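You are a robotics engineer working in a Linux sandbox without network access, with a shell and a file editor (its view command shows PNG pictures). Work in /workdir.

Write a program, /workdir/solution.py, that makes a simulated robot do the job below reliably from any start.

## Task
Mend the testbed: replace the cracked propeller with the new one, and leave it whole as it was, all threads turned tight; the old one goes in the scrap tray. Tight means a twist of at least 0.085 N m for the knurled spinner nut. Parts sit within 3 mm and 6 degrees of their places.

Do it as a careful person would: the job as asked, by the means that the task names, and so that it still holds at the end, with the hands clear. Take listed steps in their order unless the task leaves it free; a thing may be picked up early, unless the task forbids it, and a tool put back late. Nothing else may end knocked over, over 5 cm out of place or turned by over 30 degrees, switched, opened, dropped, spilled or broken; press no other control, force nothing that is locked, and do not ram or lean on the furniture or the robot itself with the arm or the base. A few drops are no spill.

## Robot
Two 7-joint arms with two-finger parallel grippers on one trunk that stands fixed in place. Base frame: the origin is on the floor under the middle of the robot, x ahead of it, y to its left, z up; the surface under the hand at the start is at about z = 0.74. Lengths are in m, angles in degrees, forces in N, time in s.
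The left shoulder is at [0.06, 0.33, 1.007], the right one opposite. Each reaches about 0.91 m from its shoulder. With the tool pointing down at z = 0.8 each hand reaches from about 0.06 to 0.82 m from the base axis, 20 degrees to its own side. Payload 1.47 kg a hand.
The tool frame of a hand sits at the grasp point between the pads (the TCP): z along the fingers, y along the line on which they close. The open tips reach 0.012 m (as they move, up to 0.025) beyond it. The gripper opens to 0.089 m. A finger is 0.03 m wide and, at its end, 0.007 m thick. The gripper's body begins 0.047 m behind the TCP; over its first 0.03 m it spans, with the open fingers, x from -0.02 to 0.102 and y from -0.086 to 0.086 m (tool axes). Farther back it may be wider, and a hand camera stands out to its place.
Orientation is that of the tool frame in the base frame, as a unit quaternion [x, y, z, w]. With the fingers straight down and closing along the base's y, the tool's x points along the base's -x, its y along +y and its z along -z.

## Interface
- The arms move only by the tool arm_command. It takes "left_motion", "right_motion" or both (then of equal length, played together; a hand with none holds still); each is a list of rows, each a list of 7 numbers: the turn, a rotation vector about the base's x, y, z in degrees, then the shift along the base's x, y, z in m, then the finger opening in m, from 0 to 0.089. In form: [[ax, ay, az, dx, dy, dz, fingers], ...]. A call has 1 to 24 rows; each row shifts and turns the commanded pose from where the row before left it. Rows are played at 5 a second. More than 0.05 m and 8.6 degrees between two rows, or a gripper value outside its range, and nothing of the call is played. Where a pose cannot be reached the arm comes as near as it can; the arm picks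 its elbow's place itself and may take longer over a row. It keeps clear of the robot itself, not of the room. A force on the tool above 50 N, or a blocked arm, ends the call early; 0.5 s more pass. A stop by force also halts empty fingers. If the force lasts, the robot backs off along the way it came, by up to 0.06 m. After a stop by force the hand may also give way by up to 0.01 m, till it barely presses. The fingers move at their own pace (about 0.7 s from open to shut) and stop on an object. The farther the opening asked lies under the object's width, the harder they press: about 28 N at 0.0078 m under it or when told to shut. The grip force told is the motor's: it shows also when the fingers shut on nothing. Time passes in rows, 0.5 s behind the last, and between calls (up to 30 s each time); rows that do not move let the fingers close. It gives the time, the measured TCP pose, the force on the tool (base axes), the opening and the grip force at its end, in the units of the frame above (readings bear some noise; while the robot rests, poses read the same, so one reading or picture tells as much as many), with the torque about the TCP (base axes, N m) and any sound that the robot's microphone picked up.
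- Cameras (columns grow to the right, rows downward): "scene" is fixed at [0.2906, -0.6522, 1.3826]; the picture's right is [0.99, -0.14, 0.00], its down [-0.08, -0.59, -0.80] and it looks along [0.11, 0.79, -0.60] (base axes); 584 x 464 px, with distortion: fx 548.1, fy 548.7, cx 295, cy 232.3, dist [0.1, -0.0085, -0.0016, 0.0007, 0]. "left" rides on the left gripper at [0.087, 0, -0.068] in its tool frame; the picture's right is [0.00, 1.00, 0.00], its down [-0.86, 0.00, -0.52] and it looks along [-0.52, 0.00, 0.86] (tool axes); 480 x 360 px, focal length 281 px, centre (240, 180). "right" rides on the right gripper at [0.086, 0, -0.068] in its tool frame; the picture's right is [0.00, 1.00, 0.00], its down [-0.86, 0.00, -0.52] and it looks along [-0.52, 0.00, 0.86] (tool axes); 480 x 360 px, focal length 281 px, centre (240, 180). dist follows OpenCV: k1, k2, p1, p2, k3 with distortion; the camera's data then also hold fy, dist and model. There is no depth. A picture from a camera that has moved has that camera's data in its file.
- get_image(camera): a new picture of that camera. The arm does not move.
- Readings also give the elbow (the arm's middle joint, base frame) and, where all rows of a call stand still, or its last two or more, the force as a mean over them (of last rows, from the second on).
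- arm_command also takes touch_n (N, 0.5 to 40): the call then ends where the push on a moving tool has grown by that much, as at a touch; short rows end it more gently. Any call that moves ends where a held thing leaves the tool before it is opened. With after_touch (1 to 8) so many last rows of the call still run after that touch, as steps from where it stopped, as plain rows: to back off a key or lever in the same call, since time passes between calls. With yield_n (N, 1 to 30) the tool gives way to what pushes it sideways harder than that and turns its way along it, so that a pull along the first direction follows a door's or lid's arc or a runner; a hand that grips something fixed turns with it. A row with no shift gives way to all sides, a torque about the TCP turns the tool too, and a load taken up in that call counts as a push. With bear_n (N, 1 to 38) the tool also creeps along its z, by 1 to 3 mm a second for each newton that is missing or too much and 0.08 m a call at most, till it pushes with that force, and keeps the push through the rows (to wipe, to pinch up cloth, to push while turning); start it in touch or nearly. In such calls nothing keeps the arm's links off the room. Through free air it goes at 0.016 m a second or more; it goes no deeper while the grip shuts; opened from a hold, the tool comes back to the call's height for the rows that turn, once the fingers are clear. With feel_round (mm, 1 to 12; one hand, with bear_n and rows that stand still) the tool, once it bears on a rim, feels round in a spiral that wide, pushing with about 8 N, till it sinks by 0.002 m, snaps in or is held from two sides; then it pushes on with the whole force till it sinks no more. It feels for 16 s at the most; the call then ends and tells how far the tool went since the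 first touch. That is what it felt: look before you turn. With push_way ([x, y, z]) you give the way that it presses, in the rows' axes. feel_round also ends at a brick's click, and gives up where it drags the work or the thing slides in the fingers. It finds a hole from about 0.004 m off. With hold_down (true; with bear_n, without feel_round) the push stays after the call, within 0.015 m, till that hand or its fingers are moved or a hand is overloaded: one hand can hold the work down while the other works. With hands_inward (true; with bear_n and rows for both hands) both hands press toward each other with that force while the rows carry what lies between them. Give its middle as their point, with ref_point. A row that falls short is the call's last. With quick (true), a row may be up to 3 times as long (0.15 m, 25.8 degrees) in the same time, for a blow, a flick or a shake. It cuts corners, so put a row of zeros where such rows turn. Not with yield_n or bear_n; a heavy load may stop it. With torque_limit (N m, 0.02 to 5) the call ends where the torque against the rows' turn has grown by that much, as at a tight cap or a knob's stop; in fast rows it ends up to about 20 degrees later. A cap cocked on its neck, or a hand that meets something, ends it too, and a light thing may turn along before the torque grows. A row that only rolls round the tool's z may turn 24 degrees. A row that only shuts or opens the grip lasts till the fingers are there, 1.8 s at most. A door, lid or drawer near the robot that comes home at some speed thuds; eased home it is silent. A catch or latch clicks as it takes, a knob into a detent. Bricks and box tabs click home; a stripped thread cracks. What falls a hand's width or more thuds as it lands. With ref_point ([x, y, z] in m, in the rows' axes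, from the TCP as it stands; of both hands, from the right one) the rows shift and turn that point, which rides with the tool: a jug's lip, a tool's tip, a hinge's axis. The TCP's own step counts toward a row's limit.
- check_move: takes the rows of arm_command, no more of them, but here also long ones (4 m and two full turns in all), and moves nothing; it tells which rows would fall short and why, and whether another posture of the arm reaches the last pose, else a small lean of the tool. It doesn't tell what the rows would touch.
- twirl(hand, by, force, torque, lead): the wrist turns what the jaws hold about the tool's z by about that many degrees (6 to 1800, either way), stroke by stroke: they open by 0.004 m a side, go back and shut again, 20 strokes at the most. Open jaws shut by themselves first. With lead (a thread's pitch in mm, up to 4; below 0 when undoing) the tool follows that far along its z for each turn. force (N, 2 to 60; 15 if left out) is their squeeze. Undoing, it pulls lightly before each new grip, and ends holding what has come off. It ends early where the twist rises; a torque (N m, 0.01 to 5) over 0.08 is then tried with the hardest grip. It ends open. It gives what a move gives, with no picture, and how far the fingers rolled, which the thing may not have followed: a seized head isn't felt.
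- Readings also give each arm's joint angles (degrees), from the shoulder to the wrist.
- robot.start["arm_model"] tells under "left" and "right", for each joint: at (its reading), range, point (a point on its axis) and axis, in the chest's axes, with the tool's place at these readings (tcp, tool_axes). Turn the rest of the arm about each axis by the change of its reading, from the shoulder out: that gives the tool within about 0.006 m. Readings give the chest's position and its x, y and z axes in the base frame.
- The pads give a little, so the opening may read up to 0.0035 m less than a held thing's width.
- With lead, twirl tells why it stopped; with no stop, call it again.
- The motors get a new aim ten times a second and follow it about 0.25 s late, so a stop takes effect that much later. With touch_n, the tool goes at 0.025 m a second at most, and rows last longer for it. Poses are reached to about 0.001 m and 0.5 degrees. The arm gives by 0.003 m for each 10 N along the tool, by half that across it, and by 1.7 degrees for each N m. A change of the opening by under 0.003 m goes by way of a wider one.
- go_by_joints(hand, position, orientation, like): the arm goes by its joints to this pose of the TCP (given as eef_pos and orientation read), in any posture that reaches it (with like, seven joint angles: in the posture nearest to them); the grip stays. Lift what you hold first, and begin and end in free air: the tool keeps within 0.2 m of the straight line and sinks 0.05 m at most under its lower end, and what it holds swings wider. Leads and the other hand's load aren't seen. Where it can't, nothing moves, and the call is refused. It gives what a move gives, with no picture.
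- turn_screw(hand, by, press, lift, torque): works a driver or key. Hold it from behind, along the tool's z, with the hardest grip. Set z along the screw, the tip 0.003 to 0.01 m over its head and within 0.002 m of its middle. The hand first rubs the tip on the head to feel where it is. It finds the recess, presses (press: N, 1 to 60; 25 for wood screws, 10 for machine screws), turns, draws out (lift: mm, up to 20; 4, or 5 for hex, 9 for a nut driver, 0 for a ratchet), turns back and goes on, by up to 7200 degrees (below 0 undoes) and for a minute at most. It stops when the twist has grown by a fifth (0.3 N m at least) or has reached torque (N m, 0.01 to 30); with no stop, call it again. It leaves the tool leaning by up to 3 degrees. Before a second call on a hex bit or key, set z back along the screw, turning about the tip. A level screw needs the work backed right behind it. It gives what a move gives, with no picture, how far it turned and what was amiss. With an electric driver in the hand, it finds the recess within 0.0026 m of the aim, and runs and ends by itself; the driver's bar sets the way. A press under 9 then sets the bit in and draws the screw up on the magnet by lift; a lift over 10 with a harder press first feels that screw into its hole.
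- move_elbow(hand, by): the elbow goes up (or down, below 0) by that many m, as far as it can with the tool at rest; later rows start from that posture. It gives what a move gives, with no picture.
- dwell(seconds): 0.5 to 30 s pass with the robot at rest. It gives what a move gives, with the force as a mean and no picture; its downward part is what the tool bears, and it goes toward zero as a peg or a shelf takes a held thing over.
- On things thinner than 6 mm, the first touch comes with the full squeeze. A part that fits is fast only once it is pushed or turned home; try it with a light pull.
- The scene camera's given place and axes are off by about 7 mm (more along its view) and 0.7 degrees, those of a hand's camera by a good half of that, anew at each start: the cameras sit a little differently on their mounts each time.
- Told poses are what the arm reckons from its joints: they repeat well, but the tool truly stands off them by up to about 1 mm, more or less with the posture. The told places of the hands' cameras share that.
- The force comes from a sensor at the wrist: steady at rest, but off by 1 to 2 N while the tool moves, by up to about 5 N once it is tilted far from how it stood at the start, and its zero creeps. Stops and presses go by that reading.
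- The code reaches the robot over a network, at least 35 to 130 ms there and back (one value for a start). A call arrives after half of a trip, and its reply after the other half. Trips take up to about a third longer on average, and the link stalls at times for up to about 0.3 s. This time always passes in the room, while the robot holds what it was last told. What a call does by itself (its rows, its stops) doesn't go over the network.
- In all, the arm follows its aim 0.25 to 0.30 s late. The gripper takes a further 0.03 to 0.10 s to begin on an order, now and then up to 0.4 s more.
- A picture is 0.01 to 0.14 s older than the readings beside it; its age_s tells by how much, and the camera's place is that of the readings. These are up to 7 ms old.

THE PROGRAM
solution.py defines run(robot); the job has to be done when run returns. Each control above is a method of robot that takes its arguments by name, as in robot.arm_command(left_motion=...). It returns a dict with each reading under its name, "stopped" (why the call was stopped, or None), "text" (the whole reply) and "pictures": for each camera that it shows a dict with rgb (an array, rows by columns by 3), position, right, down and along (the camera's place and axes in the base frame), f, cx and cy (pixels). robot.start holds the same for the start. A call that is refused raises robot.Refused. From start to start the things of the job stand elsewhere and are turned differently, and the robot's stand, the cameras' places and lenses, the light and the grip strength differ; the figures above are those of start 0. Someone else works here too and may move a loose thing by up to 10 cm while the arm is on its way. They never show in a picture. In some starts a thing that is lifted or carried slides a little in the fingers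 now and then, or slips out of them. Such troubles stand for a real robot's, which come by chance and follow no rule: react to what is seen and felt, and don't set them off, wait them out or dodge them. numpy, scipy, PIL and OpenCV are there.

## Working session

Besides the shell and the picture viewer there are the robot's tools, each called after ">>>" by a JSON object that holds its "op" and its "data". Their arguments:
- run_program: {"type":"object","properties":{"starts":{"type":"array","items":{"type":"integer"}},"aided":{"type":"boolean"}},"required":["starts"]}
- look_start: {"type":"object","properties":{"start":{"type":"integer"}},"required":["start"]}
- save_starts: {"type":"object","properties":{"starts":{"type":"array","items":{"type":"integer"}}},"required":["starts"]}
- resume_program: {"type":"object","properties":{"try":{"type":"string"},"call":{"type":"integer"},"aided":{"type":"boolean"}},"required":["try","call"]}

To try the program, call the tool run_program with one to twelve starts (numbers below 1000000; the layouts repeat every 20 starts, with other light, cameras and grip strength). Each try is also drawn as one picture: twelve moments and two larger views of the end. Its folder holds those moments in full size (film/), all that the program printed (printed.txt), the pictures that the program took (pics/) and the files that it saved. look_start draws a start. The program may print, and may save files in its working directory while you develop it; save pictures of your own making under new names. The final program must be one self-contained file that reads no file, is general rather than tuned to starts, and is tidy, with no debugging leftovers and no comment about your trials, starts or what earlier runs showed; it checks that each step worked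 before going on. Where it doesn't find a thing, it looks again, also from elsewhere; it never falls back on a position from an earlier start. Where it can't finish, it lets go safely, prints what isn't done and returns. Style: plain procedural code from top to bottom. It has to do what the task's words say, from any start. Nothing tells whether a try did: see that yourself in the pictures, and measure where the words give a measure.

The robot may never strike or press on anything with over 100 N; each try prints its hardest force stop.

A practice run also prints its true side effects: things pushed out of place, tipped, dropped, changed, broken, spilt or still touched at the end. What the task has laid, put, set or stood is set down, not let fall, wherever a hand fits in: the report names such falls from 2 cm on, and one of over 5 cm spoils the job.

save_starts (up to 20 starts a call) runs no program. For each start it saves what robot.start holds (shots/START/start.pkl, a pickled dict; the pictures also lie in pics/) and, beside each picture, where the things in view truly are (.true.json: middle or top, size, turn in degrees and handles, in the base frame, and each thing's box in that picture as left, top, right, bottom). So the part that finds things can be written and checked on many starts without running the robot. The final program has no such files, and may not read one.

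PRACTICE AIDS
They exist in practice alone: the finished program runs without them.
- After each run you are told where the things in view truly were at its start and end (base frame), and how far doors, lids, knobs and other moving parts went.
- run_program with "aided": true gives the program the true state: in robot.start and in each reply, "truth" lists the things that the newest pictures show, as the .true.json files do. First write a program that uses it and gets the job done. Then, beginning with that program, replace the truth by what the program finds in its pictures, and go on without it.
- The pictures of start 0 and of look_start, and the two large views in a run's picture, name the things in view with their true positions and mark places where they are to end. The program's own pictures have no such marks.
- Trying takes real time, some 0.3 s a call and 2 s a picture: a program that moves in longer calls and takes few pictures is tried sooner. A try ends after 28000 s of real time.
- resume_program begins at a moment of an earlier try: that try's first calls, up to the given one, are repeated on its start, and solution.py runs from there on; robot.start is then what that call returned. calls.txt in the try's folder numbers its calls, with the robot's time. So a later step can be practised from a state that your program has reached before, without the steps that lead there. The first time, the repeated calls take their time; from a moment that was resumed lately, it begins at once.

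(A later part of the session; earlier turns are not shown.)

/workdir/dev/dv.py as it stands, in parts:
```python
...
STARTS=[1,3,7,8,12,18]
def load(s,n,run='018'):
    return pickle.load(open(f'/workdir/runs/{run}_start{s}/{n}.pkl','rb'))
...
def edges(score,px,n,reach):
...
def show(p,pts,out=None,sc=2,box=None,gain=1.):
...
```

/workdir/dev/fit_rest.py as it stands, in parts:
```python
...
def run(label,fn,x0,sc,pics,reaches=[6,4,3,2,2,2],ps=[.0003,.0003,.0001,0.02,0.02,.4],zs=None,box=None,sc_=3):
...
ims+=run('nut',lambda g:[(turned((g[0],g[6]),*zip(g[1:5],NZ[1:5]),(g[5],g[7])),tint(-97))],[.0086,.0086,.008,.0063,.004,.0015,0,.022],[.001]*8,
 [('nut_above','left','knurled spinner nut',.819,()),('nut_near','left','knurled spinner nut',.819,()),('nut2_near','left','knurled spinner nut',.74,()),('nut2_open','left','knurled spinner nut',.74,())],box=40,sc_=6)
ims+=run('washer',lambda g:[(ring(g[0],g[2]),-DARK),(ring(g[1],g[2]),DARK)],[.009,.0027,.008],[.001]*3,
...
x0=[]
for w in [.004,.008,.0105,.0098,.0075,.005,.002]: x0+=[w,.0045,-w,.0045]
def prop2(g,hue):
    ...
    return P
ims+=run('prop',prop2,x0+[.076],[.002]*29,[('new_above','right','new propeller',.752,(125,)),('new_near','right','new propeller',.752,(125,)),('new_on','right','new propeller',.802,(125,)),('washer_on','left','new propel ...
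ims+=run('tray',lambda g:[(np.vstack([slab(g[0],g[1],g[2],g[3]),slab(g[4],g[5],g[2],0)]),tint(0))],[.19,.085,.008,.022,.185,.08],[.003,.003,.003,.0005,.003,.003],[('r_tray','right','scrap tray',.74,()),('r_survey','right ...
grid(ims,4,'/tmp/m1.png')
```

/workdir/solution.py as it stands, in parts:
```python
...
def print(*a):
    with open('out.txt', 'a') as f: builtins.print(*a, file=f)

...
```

View /tmp/m1.png

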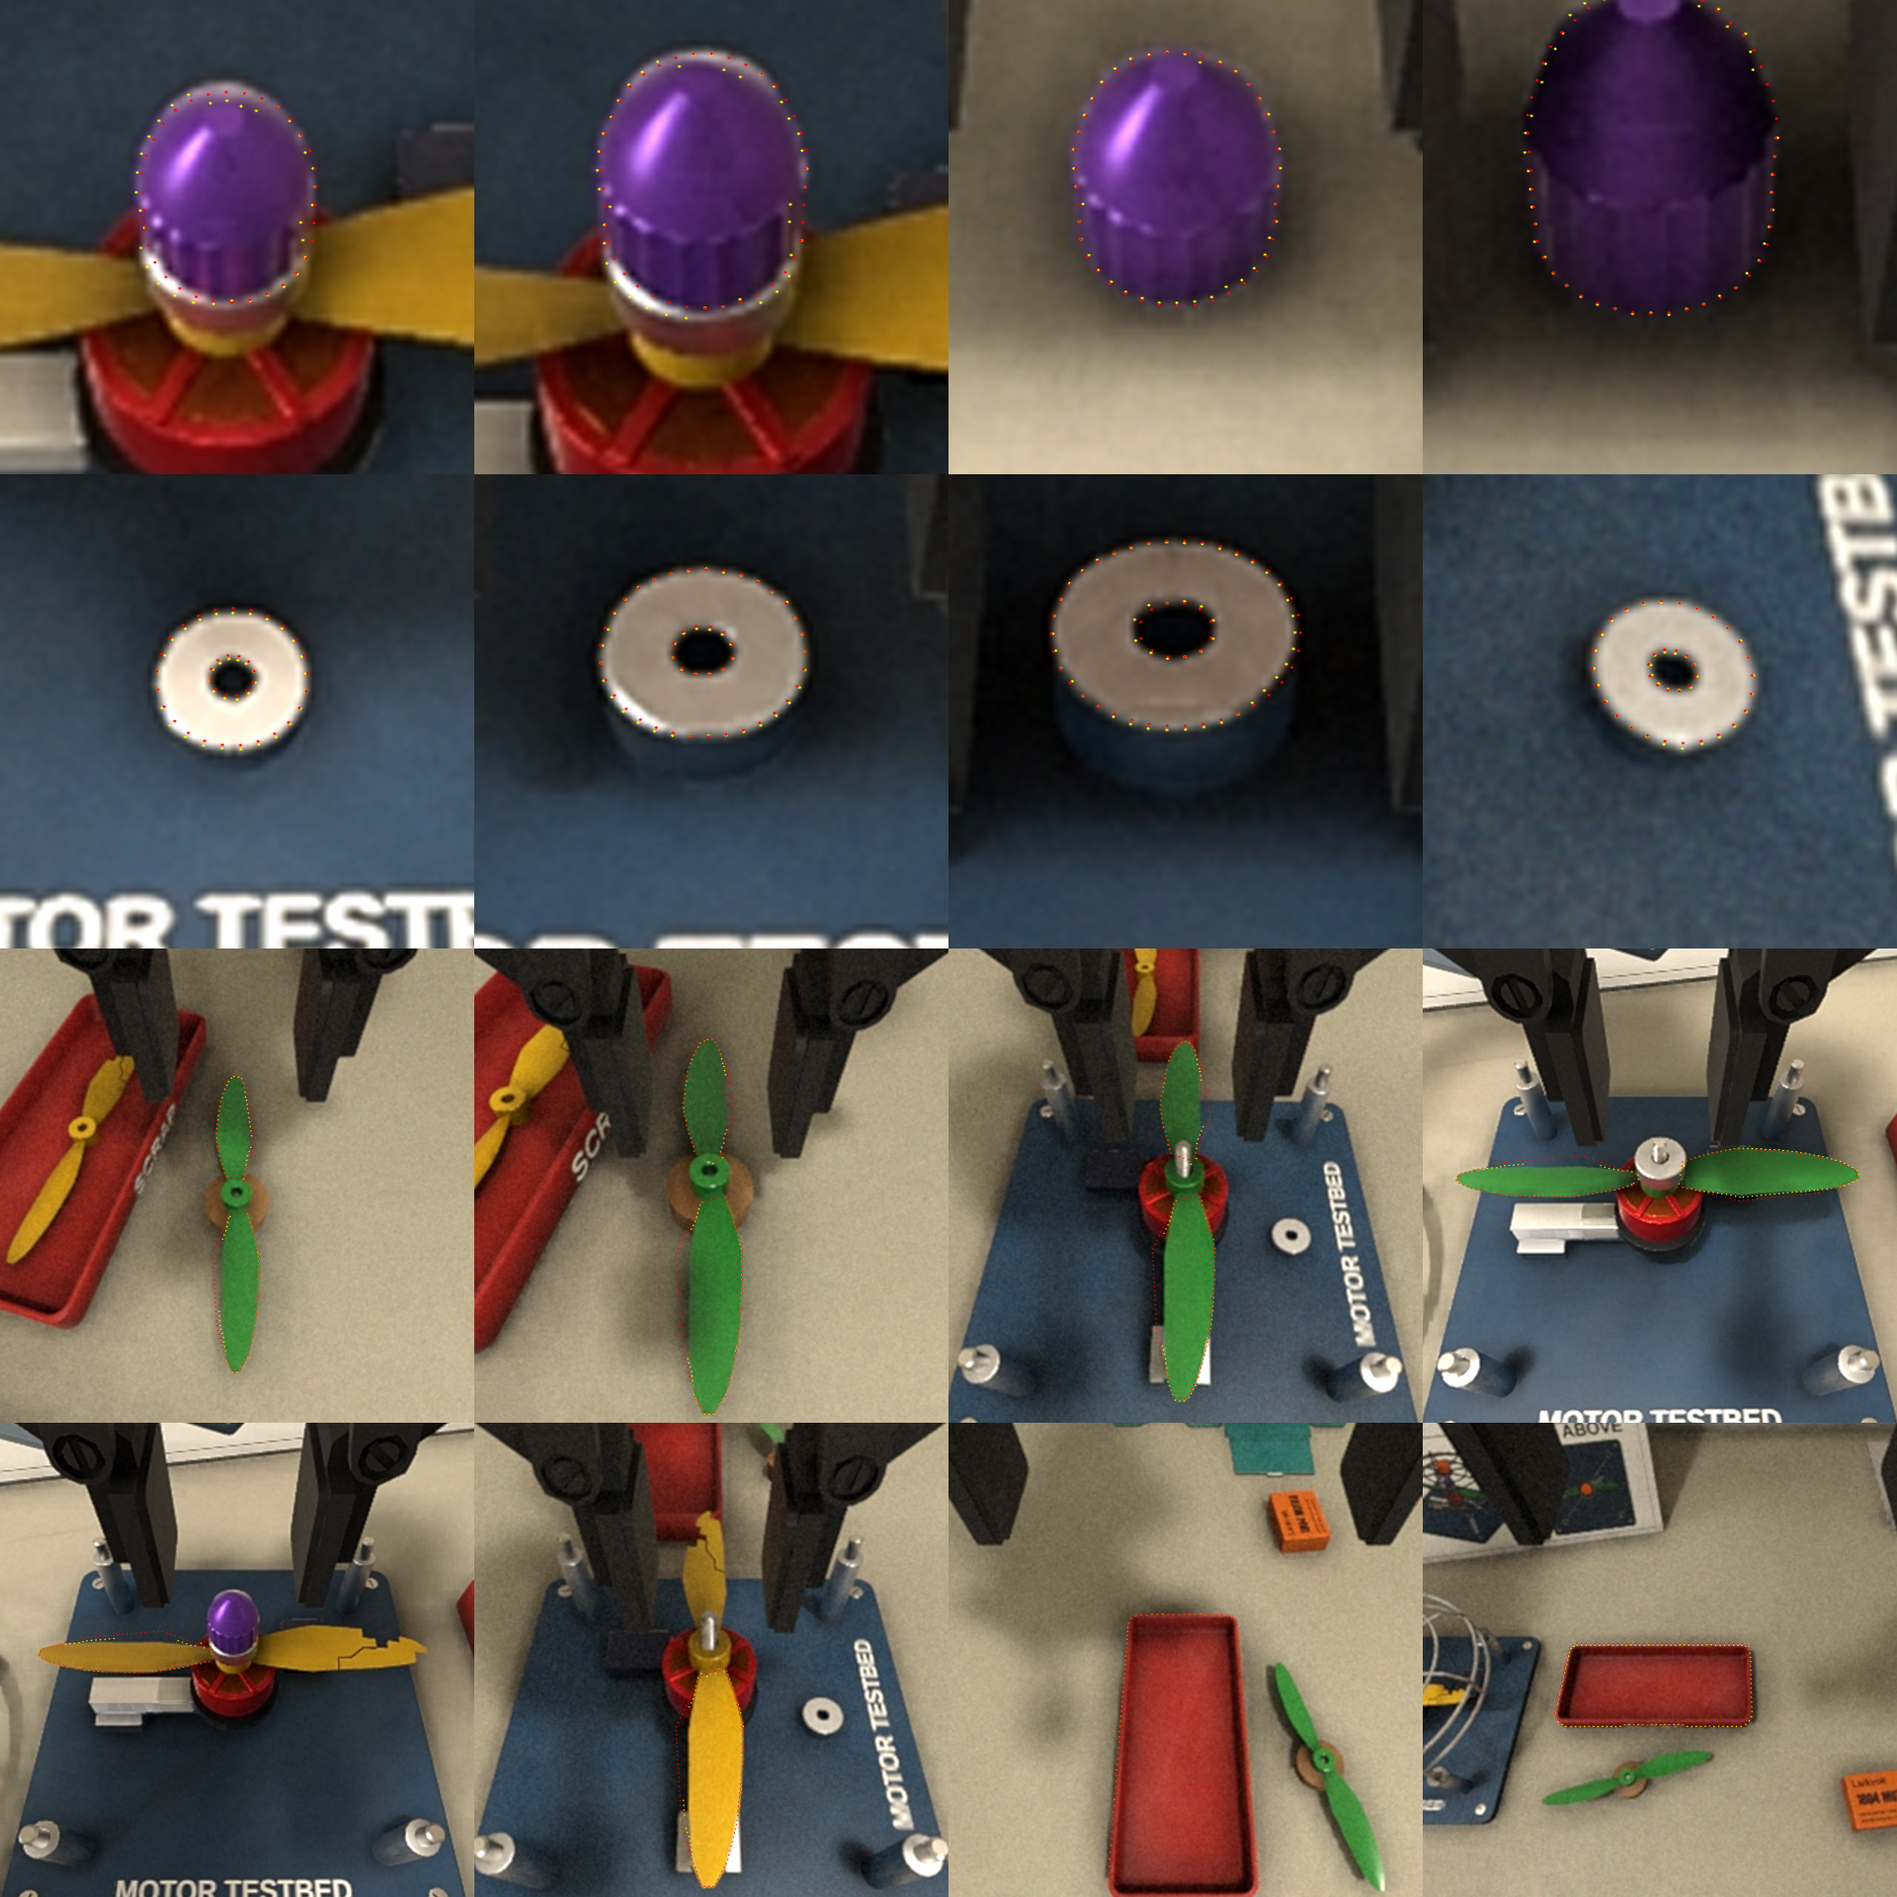

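```bash
cd /workdir/dev && python3 - <<'E'
s=open('fit_rest.py').read()
s=s.replace("""for w in [.004,.008,.0105,.0098,.0075,.005,.002]: x0+=[w,.0045,-w,.0045]""","""x0=list(np.array([5.2,7.1,-3.1,2.1,8,8.4,-6,2.5,10.4,8.35,-7.6,2.6,9.8,7.7,-7.4,3.3,7.9,7,-6,4,5,6.5,-4,4.6,1.7,5.6,-1.6,5.3])/1000)""")
s=s.replace("('nut_above','left','knurled spinner nut',.819,()),('nut_near','left','knurled spinner nut',.819,()),","('nut2_above','left','knurled spinner nut',.74,()),('old_near','right','knurled spinner nut',.74,()),")
s=s.replace("box=160)\nims+=run('tray'","box=160,reaches=[3,2,2,2,2])\nims+=run('tray'")
open('fit_rest.py','w').write(s)
E
python3 fit_rest.py; python3 -c "
import cv2; i=cv2.imread('/tmp/m1.png'); cv2.imwrite('/tmp/m2.png',i[960:1440])"
```

```text
nut [8.69, 8.91, 8.65, 7.34, 5.28, 1.95, 1.23, 22.78]
  per picture mean [[0.01, -0.07, -0.0], [0.01, -0.1, 0.0], [-0.01, -0.13, -0.0], [-0.03, 0.05, -0.0]]
washer [9.06, 2.68, 8.32]
  per picture mean [[-0.03, 0.0, -0.0], [-0.03, -0.05, -0.0], [0.03, 0.14, 0.0], [-0.18, 0.06, 0.0]]
prop [5.12, 7.44, -3.55, 2.08, 7.7, 8.02, -4.76, 4.13, 10.36, 8.41, -6.49, 1.37, 9.82, 7.71, -6.07, 2.98, 7.88, 7.0, -5.22, 4.61, 5.0, 6.57, -4.26, 4.3, 1.64, 5.62, -1.51, 5.38, 75.86]
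  per picture mean [[0.03, -0.26, -0.11], [0.05, -0.12, -0.15], [0.09, 0.17, 0.08], [0.21, -0.06, 0.04], [-0.0, -0.21, 0.17], [0.01, 0.01, -0.02]]
tray [189.83, 85.07, 8.54, 21.76, 185.42, 79.98]
  per picture mean [[-0.05, -0.01, -0.06], [0.01, -0.02, -0.09]]
```

View /tmp/m2.png

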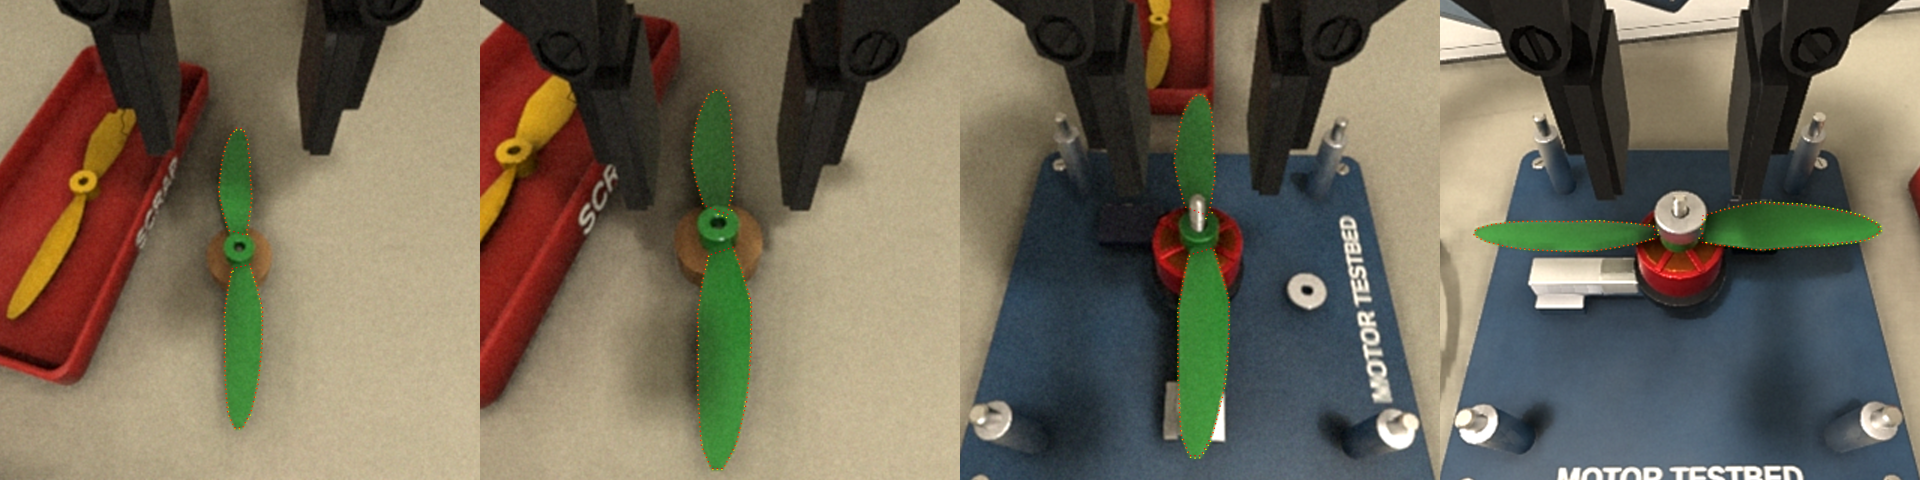

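```bash
cd /workdir
cat > dev/see.py <<'E'
"""Replace the cracked propeller of the motor testbed.

The left hand handles guard, nut and washer, the right hand the propellers. Things are found in the
hand cameras by laying their known outlines on the edges of a picture. Poses are 4 x 4 matrices in
the base frame, lengths are in m and angles in degrees; a part's origin is the middle of its foot.
"""
from types import SimpleNamespace

import cv2
import numpy as np
from numpy.linalg import inv, norm
from scipy.ndimage import gaussian_filter1d
from scipy.optimize import least_squares
from scipy.spatial.transform import Rotation


class Mishap(Exception):
    """A step did not work."""


# ---------------------------------------------------------------- geometry

def nudge(step):
    """The pose given by a shift and a rotation vector."""
    pose = np.eye(4)
    pose[:3, :3] = cv2.Rodrigues(np.radians(np.array(step[3:6], float)))[0]
    pose[:3, 3] = step[:3]
    return pose


def frame(x=0.0, y=0.0, z=0.0, yaw=0.0):
    return nudge([x, y, z, 0, 0, yaw])


def difference(start, goal):
    """Shift and rotation vector, in the outer frame's axes, that lead from one pose to another."""
    turn = Rotation.from_matrix(goal[:3, :3] @ start[:3, :3].T)
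    return goal[:3, 3] - start[:3, 3], turn.as_rotvec(degrees=True)


def apply(pose, points):
    return points @ pose[:3, :3].T + pose[:3, 3]


def heading(pose):
    return np.degrees(np.arctan2(pose[1, 0], pose[0, 0]))


def tilt(pose):
    return np.degrees(np.arccos(np.clip(pose[2, 2], -1, 1)))


def apart(one, other):
    return norm(one[:2, 3] - other[:2, 3])


def wrap(angle, period):
    return (angle + period / 2) % period - period / 2


def at_height(pose, z):
    return frame(z=z - pose[2, 3]) @ pose


def ring(radius, z, x=0.0, y=0.0):
    turn = np.linspace(0, 2 * np.pi, 41)
    return np.c_[x + radius * np.cos(turn), y + radius * np.sin(turn), np.full(41, z)]


def turned(*profile):
    return np.vstack([ring(radius, z) for radius, z in profile])


def slab(length, width, radius, *levels):
    return np.vstack([ring(radius, z, i * (length / 2 - radius), j * (width / 2 - radius))
                      for z in levels for i in (-1, 1) for j in (-1, 1)])


# ---------------------------------------------------------------- the things
# A shape is a convex body with the colour weights that are higher inside it, or a wire with None.

def tint(hue):
    return np.cos(np.radians(hue - np.array([0, 120, 240])))


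def propeller(name, hue):
    blade = np.array([[9, 5.1, 7.4], [18, 7.7, 8], [30, 10.4, 8.4], [45, 9.8, 7.7], [60, 7.9, 7], [70, 5, 6.6],
                      [75.9, 1.6, 5.6], [75.9, -1.5, 5.4], [70, -4.2, 4.4], [60, -5.3, 4.2], [45, -6.1, 3],
                      [30, -6.3, 1.7], [9, -3.5, 2.1]]) / 1000
    return SimpleNamespace(name=name, hue=hue, shapes=[(blade, tint(hue)), (blade * [-1, -1, 1], tint(hue))],
                           level=0.005, period=180, width=0.0144, opening=0.032, grip=0.0265, home=0.802)


TABLE, PLATE_TOP, TRAY_FLOOR, BLOCK_TOP, PIN_TOP, SHAFT_TOP = 0.74, 0.75, 0.744, 0.752, 0.803, 0.826
WIRE_RADIUS = 0.0012
PALE = np.ones(3) / 3
DOWN = np.diag([-1.0, 1, -1, 1])

FINGERS = [(np.array([(x, side * y, z) for x in (-0.015, 0.015) for y in (0.0463, 0.052) for z in (0, 0.0101)]
                     + [(x, side * 0.044, z) for x in (-0.0135, 0.0135) for z in (-0.02, 0.0095)]), -PALE)
           for side in (-1, 1)]
WIRES = ([ring(0.043, 0.0605), ring(0.07, 0.0605), ring(0.092, 0.042), ring(0.092, 0.022)]
         + [apply(frame(yaw=yaw), np.array([[0.02, 0, 0.0607], [0.081, 0, 0.0607], [0.094, 0, 0.045]]))
            for yaw in range(0, 360, 45)]
         + [ring(0.0052, 0.0017, x, y) for x in (-0.063, 0.063) for y in (-0.063, 0.063)])
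KNOB = turned((0.012, 0.0646), (0.012, 0.0794), (0.0112, 0.0813), (0.0093, 0.0821))

PLATE = SimpleNamespace(name="testbed", hue=-141, level=0.01, period=90,
                        shapes=[(slab(0.1888, 0.1888, 0.01, 0.0011, 0.01), tint(-141) - PALE / 2)])
TRAY = SimpleNamespace(name="scrap tray", hue=0, level=0.02, period=180, shapes=[
    (np.vstack([slab(0.185, 0.08, 0.0085, 0), slab(0.19, 0.085, 0.0085, 0.0218)]), tint(0))])
GUARD = SimpleNamespace(name="guard", hue=18, shapes=[(KNOB, tint(18))] + [(wire, None) for wire in WIRES],
                        level=0.073, period=0, width=0.024, opening=0.05, grip=0.089, home=0.792)
NUT = SimpleNamespace(name="nut", hue=-97, level=0.009, period=0, width=0.0175, opening=0.034, grip=0.0275,
                      home=0.819, shapes=[(turned((0.0087, 0.0008), (0.0088, 0.011), (0.0073, 0.016),
                                                  (0.0052, 0.019), (0.0019, 0.0226)), tint(-97))])
WASHER = SimpleNamespace(name="washer", hue=None, level=0.0082, period=0, width=0.018, opening=0.032, grip=0.027,
                         home=0.811, shapes=[(ring(0.009, 0.0082), PALE), (ring(0.0027, 0.0082), -PALE)])
OLD = propeller("cracked propeller", 47)
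NEW = propeller("new propeller", 125)


# ---------------------------------------------------------------- pictures

def balance(rgb):
    """Colours as multiples of the table's, which is the commonest pale colour."""
    some = rgb[::3, ::3].reshape(-1, 3) + 1.0
    cast = np.log(some[:, [0, 2]] / some[:, [1]])
    count, reds, blues = np.histogram2d(*cast.T, 50, [[-0.4, 0.6], [-0.7, 0.3]], weights=some.min(1) ** 2)
    i, j = np.unravel_index(cv2.GaussianBlur(count, (0, 0), 1).argmax(), count.shape)
    table = norm(cast - [reds[i] + 0.01, blues[j] + 0.01], axis=1) < 0.08
    return (rgb / np.percentile(some[table], 75, axis=0)).astype(np.float32)


def make_view(picture, correction):
    told = np.eye(4)
    told[:3, :3] = Rotation.from_matrix(np.array([picture[k] for k in ("right", "down", "along")]).T).as_matrix()
    told[:3, 3] = picture["position"]
    return SimpleNamespace(rgb=balance(picture["rgb"]), told=told, camera=told @ correction, f=picture["f"],
                           centre=np.array([picture["cx"], picture["cy"]]) - 0.5)


def pixels(view, points):
    """Where points, given in the camera's frame, lie in the picture."""
    return points[..., :2] / np.maximum(points[..., 2:], 0.01) * view.f + view.centre


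def plan(view, around, z, span, cell):
    """The picture laid onto a level square: the cells' places and colours, black where out of view."""
    offsets = np.arange(-span, span, cell)
    x, y = np.meshgrid(around[0, 3] + offsets, around[1, 3] + offsets)
    places = np.dstack([x, y, np.full_like(x, z)])
    grid = pixels(view, apply(inv(view.camera), places)).clip(-9, 9999).astype(np.float32)
    return places, cv2.remap(view.rgb, grid, None, cv2.INTER_LINEAR)


def chroma(rgb):
    """Hue and saturation."""
    colour = rgb @ tint(0) + 1j * (rgb @ tint(90))
    return np.angle(colour, deg=True), np.abs(colour) / (rgb.max(-1) + 0.05)


def contour(view, shapes, pose):
    """Points on the outlines and wires, their normals in the picture and their colour weights."""
    points, normals, weights = [], [], []
    for corners, weight in shapes:
        flat = pixels(view, apply(pose, corners))
        if weight is not None:
            order = cv2.convexHull(flat.astype(np.float32), returnPoints=False)[:, 0]
            order = np.r_[order, order[0]]
            corners, flat = corners[order], flat[order]
        sides = np.diff(flat, axis=0)
        run = np.r_[0, np.cumsum(norm(sides, axis=1))]
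        marks = np.linspace(0, run[-1], int(np.clip(run[-1] / 3, 16, 150)), endpoint=False) + 0.3
        index = np.clip(np.searchsorted(run, marks) - 1, 0, len(sides) - 1)
        points.append(np.column_stack([np.interp(marks, run, column) for column in corners.T]))
        normals.append(sides[index, ::-1] * [1, -1] / np.diff(run)[index, None].clip(1e-9))
        weights.append(np.tile(np.zeros(3) if weight is None else weight, (len(marks), 1)))
    return np.vstack(points), np.vstack(normals), np.vstack(weights)


def match(view, shapes, pose, reach):
    """For each contour point the clearest edge or wire within reach (pixels), and how clear it is (0 to 1)."""
    points, normals, weights = contour(view, shapes, pose)
    depth, flat = apply(pose, points)[:, 2:], pixels(view, apply(pose, points))
    along = np.arange(-reach - 8, reach + 8.1, 0.5)
    grid = (flat[:, None] + along[:, None] * normals[:, None]).clip(-9, 9999).astype(np.float32)
    profile = cv2.remap(view.rgb, grid, None, cv2.INTER_LINEAR, borderMode=cv2.BORDER_REPLICATE)
    slope = gaussian_filter1d(profile, 1.6, axis=1, order=1)
    rows, middle = np.arange(len(flat))[:, None], np.flatnonzero(np.abs(along) <= reach + 0.5)
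    half = np.rint(2 * WIRE_RADIUS * view.f / depth.clip(0.06)).astype(int).clip(3, 12)
    change = norm(slope, axis=2)
    wire = np.minimum(change[rows, middle - half], change[rows, middle + half])
    edge = -np.einsum("ntc,nc->nt", slope[:, middle], weights)
    response = np.where(weights.any(1)[:, None], edge, wire)
    best = response[:, 1:-1].argmax(1)
    before, peak, after = response[rows, best[:, None] + np.arange(3)].T
    best = best + np.clip((after - before) / np.maximum(4 * peak - 2 * before - 2 * after, 1e-9), -0.5, 0.5)
    in_view = (np.abs(flat - view.centre) < view.centre - 3).all(1)
    return points, normals, flat, best / 2 - reach, np.clip(40 * peak - 0.2, 0, 1) * in_view


def solve(terms, spread, reaches):
    """The parameters, of the given prior spread, that lay each (view, shapes, placing) on its edges."""
    free = np.diag(spread)[:, np.array(spread) > 0]
    scaled = np.zeros(free.shape[1])
    for reach in reaches:
        matches = [match(view, shapes, placing(free @ scaled), reach) for view, shapes, placing in terms]

        def misses(trial):
            costs = [trial]
            for (view, _, placing), (points, normals, flat, offset, clear) in zip(terms, matches):
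                moved = pixels(view, apply(placing(free @ trial), points)) - flat
                miss = ((moved * normals).sum(1) - offset) * 4 / reach
                costs.append(np.sign(miss) * np.sqrt(clear * np.log1p(miss ** 2)))
            return np.concatenate(costs)

        scaled = least_squares(misses, scaled, max_nfev=8).x
    return free @ scaled


def agreement(view, shapes, pose):
    """The share of the contour that lies on a clear edge or wire."""
    *_, offset, clear = match(view, shapes, inv(view.camera) @ pose, 3)
    return np.mean(clear * np.exp(-(offset / 1.5) ** 2))


def fit(view, shapes, guesses, spread, reaches=(8, 4, 2, 2)):
    """Refine each guess within the spread (in the part's axes); the best pose and its agreement."""
    poses = []
    for guess in guesses:
        seen = inv(view.camera) @ guess
        poses.append(guess @ nudge(solve([(view, shapes, lambda step: seen @ nudge(step))], spread, reaches)))
    shares = [agreement(view, shapes, pose) for pose in poses]
    return poses[np.argmax(shares)], max(shares)


def spot(view, part, around, z, span):
    """Rough poses of the likeliest patches, by colour and footprint, for a part whose foot is at z."""
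    bodies = [corners for corners, weight in part.shapes if weight is not None]
    size = max(norm(corners[:, :2], axis=1).max() for corners in bodies)
    cell = 0.002 if size > 0.05 else 0.001
    places, rgb = plan(view, around, z + part.level, span + size, cell)
    hue, saturation = chroma(rgb)
    half = int(size / cell) + 6
    scores, yaws = [], range(0, max(part.period, 1), 5)
    for yaw in yaws:
        prints = np.zeros((len(bodies), 2 * half + 1, 2 * half + 1), np.float32)
        for canvas, corners in zip(prints, bodies):
            outline = np.rint(apply(frame(yaw=yaw), corners)[:, :2] / cell * (0.85 if size < 0.05 else 1)) + half
            cv2.fillConvexPoly(canvas, cv2.convexHull(outline.astype(np.int32)), 1)
        if part.hue is None:
            face, hole = prints[0] - cv2.dilate(prints[1], np.ones((3, 3))), prints[1]
            pale = np.log(rgb.min(2) + 0.1)
            mean, square, centre = (cv2.filter2D(image, -1, kernel / kernel.sum())
                                    for image, kernel in ((pale, face), (pale ** 2, face), (pale, hole)))
            scores.append(mean - centre - 2 * np.sqrt(np.abs(square - mean ** 2)) + 0.3)
        else:
            body = prints.max(0)
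            rim = cv2.dilate(body, np.ones((11, 11))) - cv2.dilate(body, np.ones((5, 5)))
            coloured = (np.abs(wrap(hue - part.hue, 360)) < 13) & (saturation > 0.2)
            scores.append(cv2.filter2D(coloured.astype(np.float32), -1, body / body.sum() - rim / rim.sum()))
    best = np.max(scores, 0)
    rows, columns = np.nonzero((best == cv2.dilate(best, np.ones((half, half)))) & (best > 0.25))
    return [frame(*places[i, j, :2], z, yaws[np.argmax([score[i, j] for score in scores])])
            for i, j in sorted(zip(rows, columns), key=lambda cell: -best[cell])[:4]]
E
cat > dev/tw.py <<'E'
import sys,time; sys.path.insert(0,'/workdir/dev')
from dv import load,STARTS,show,grid,pickle,glob
from see import *
np.set_printoptions(suppress=True,linewidth=200,precision=2)
MOUNT=pickle.load(open('/workdir/dev/mount.pkl','rb')); CAL=pickle.load(open('/workdir/dev/cal1.pkl','rb'))
def V(s,n,h=None,cal=True):
    p=load(s,n); h=h or ('right' if n.startswith(('r_','old','new')) else 'left')
    v=make_view(p,CAL[s,h] if cal else np.eye(4)); v.p=p; v.tool=v.told@inv(MOUNT[s,h]); return v
NAME={'guard':'wire guard','nut':'knurled spinner nut','washer':'thick washer'}
def true(v,part):
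    if part is PLATE:
        return None
    t=v.p['truth'][NAME.get(part.name,part.name)]; c=t['centre']
    return frame(c[0],c[1],t['foot_top_z'][0],t['yaw'])
def axis(s):
    c=np.array(load(s,'r_survey')['truth']['wire guard']['centre'])*[1,1,0]
    c=np.round((c-[.013,0,0])/.05)*.05+[.013,0,0]
    return frame(c[0],c[1],TABLE)
def err(P,T,period):
    d,r=difference(T,P); return np.r_[d*1000,wrap(heading(P)-heading(T),period) if period else 0,tilt(P)]
def draw(v,shapes,pose,**kw):
    pts,n,flat,off,clear=match(v,shapes,inv(v.camera)@pose,2)
    return show(v.p,[((flat+n*off[:,None])[clear>.3],(0,255,255)),(flat,(0,0,255))],**kw)
E
cat > dev/t_cal.py <<'E'
from tw import *
def calibrate(views,plate_views,mount,bed):
    terms=[(v,FINGERS,lambda x:inv(mount@nudge(x[:6]))) for v in views]
    x=solve(terms,[.005,.005,.008,0,0,0],(20,20,12,6,3))
    first=nudge(x)
    bed,q=fit(SimpleNamespace(**{**vars(plate_views[0]),'camera':plate_views[0].told@first}),PLATE.shapes,[bed],[.01,.01,0,0,0,5],(12,8,4))
    terms=[(v,FINGERS,lambda x:inv(mount@first@nudge(x))) for v in views]
    terms+=[(v,PLATE.shapes,lambda x,v=v:inv(v.told@first@nudge(x))@bed@frame(x[6],x[7],x[8],x[9])) for v in plate_views]
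    x=solve(terms,[.003]*3+[.4]*3+[.005,.005,.0002,2],(4,3,2,2))
    return first@nudge(x),bed@frame(*x[6:])
for s in STARTS:
    for h,fv,pv,tests in [('left',['l_survey','l_fing89'],['guard_above'],['guard_near','nut_near','washer_near','washer_over','nut_over','guard_over']),('right',['r_survey','r_tray'],['old_above'],['old_near','new_over','new_on'])]:
        t=time.time()
        C,bed=calibrate([V(s,n) for n in fv],[V(s,n) for n in pv],MOUNT[s,h],axis(s)@frame(.005,-.004,0,2))
        d,r=difference(CAL[s,h],C); out=[]
        for n in tests:
            v=V(s,n); v.camera=v.told@C
            P,q=fit(v,PLATE.shapes,[bed],[.002,.002,.0005,0,0,.3],(4,2,2)); out.append(np.r_[err(P,axis(s),90)[:4],q])
        out=np.array(out)
        print(s,h,d*1000,r,'mean',out.mean(0),'max',abs(out).max(0)[:4],'minq',round(out[:,4].min(),2),round(time.time()-t,1))
E
cd dev && python3 t_cal.py
```

```text
1 left [-0.28  0.3   0.22] [ 0.15  0.13 -0.  ] mean [-0.18  0.47 -0.39  0.06  0.78] max [0.49 0.71 0.8  0.1 ] minq 0.64 0.2
1 right [-0.15  0.09  0.1 ] [ 0.05  0.07 -0.01] mean [ 0.47 -0.16 -0.26  0.01  0.49] max [0.56 0.29 0.38 0.04] minq 0.47 0.2
3 left [ 0.11  0.1  -0.5 ] [-0.09 -0.1  -0.04] mean [ 0.33 -0.49  0.82 -0.02  0.49] max [0.49 0.57 1.22 0.04] minq 0.45 0.2
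3 right [0.43 0.1  0.04] [ 0.05 -0.2   0.02] mean [-0.46  0.26  0.05 -0.11  0.51] max [0.6  0.51 0.15 0.12] minq 0.49 0.2
7 left [0.23 0.09 0.17] [ 0.02 -0.1   0.03] mean [-0.03 -0.02 -0.13 -0.07  0.46] max [0.26 0.29 0.46 0.12] minq 0.42 0.2
7 right [-0.02  0.18 -0.09] [ 0.06  0.01 -0.  ] mean [-0.03  0.31  0.31  0.01  0.5 ] max [0.16 0.41 0.39 0.03] minq 0.49 0.2
8 left [-0.17  0.15  0.12] [0.11 0.11 0.08] mean [-0.21  0.38 -0.19 -0.03  0.47] max [0.58 1.01 0.6  0.07] minq 0.39 0.2
8 right [-0.    0.35 -0.11] [ 0.18 -0.03 -0.06] mean [-0.33  0.84  0.16  0.07  0.52] max [0.47 0.98 0.26 0.1 ] minq 0.5 0.1
12 left [ 0.18 -0.04 -0.19] [-0.09 -0.09  0.  ] mean [ 0.45 -0.18  0.31 -0.03  0.47] max [0.52 0.39 0.53 0.05] minq 0.4 0.2
12 right [0.17 0.08 0.23] [ 0.07 -0.09 -0.01] mean [-0.27 -0.03 -0.58 -0.01  0.53] max [0.34 0.16 0.68 0.02] minq 0.51 0.2
18 left [-0.15 -0.18  0.57] [ 0.25 -0.03 -0.14] mean [-1.41 -0.5  -0.98  0.08  0.44] max [2.24 0.65 1.19 0.12] minq 0.41 0.2
18 right [ 0.3   0.4  -0.06] [ 0.24 -0.19 -0.1 ] mean [-0.72  0.52 -0.16  0.03  0.6 ] max [0.78 0.66 0.36 0.04] minq 0.52 0.1
```

```bash
cd /workdir/dev && cat > t_cal.py <<'E'
from tw import *
def calibrate(views,plate_views,mount,bed,part):
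    terms=[(v,FINGERS,lambda x:inv(mount@nudge(x[:6]))) for v in views]
    x=solve(terms,[.005,.005,.008,0,0,0],(20,20,12,6,3))
    first=nudge(x)
    bed,q=fit(SimpleNamespace(**{**vars(plate_views[0]),'camera':plate_views[0].told@first}),PLATE.shapes,[bed],[.01,.01,0,0,0,5],(12,8,4))
    terms=[(v,FINGERS,lambda x:inv(mount@first@nudge(x))) for v in views]
    terms+=[(v,PLATE.shapes,lambda x,v=v:inv(v.told@first@nudge(x))@bed@frame(x[6],x[7],x[8],x[9])) for v in plate_views]
    terms+=[(v,part.shapes,lambda x,v=v:inv(v.told@first@nudge(x))@bed@frame(x[6],x[7],x[8]+part.home-TABLE,x[9]+x[10]+90)) for v in plate_views]
    x=solve(terms,[.003]*3+[.4]*3+[.005,.005,.0003,2,1],(6,4,3,2,2))
    return first@nudge(x),bed@frame(*x[6:10])
ims=[]
for s in STARTS:
    for h,fv,pv,tests,part in [('left',['l_survey','l_fing89'],['guard_above'],['guard_near','nut_near','washer_near','washer_over','nut_over','guard_over'],GUARD),('right',['r_survey','r_tray'],['old_above'],['old_near','new_over','new_on'],OLD)]:
        t=time.time()
        C,bed=calibrate([V(s,n) for n in fv],[V(s,n) for n in pv],MOUNT[s,h],axis(s)@frame(.005,-.004,0,2),part)
        d,r=difference(CAL[s,h],C); out=[]
        for n in tests:
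            v=V(s,n); v.camera=v.told@C
            P,q=fit(v,PLATE.shapes,[bed],[.002,.002,.0002,0,0,.3],(4,2,2)); out.append(np.r_[err(P,axis(s),90)[:4],q])
            if s==18 and n in('nut_near','guard_over','old_near','washer_over'): ims.append(draw(v,PLATE.shapes,P))
        out=np.array(out)
        print(s,h,d*1000,r,'mean',out.mean(0),'max',abs(out).max(0)[:4],'minq',round(out[:,4].min(),2),round(time.time()-t,1))
grid(ims,2,'/tmp/m1.png')
E
python3 t_cal.py
```

```text
1 left [-0.28 -0.37  0.52] [-0.21  0.13  0.  ] mean [ 0.74  0.41 -0.04  0.07  0.77] max [0.9  0.7  0.28 0.11] minq 0.62 0.3
1 right [-0.1  -0.08  0.16] [-0.04  0.05 -0.  ] mean [ 0.42 -0.52 -0.26 -0.01  0.49] max [0.51 0.61 0.37 0.04] minq 0.47 0.2
3 left [-0.2  -0.14 -0.4 ] [-0.23  0.03 -0.08] mean [ 0.88 -0.26  0.79  0.08  0.49] max [1.16 0.35 1.09 0.1 ] minq 0.45 0.3
3 right [0.01 0.11 0.03] [ 0.05 -0.01 -0.01] mean [-0.13  0.25  0.01  0.02  0.51] max [0.28 0.49 0.09 0.03] minq 0.49 0.2
7 left [-0.32 -0.19  0.3 ] [-0.14  0.13 -0.04] mean [ 0.6   0.39 -0.07  0.09  0.46] max [0.9  0.61 0.36 0.17] minq 0.42 0.3
7 right [-0.11  0.22 -0.11] [ 0.09  0.05 -0.01] mean [0.03 0.39 0.3  0.04 0.5 ] max [0.18 0.5  0.37 0.06] minq 0.49 0.2
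8 left [-0.21 -0.24  0.27] [-0.11  0.13  0.08] mean [ 0.64  0.42 -0.16 -0.02  0.47] max [1.19 1.06 0.52 0.06] minq 0.39 0.3
8 right [-0.06  0.13 -0.03] [ 0.05 -0.   -0.06] mean [-0.29  0.34  0.15  0.09  0.52] max [0.42 0.46 0.25 0.11] minq 0.5 0.2
12 left [-0.28 -0.07 -0.17] [-0.11  0.12 -0.05] mean [0.53 0.2  0.31 0.11 0.47] max [0.61 0.36 0.48 0.13] minq 0.4 0.3
12 right [-0.05  0.16  0.21] [ 0.12  0.   -0.04] mean [-0.11  0.15 -0.57  0.06  0.52] max [0.19 0.26 0.66 0.07] minq 0.51 0.2
18 left [-0.01 -0.76  0.82] [-0.11 -0.09 -0.12] mean [ 0.09 -0.57 -1.03  0.05  0.44] max [0.82 0.73 1.21 0.08] minq 0.39 0.3
18 right [0.02 0.03 0.07] [ 0.04 -0.07 -0.13] mean [-0.54 -0.02 -0.19  0.12  0.72] max [0.59 0.12 0.36 0.12] minq 0.65 0.2
```

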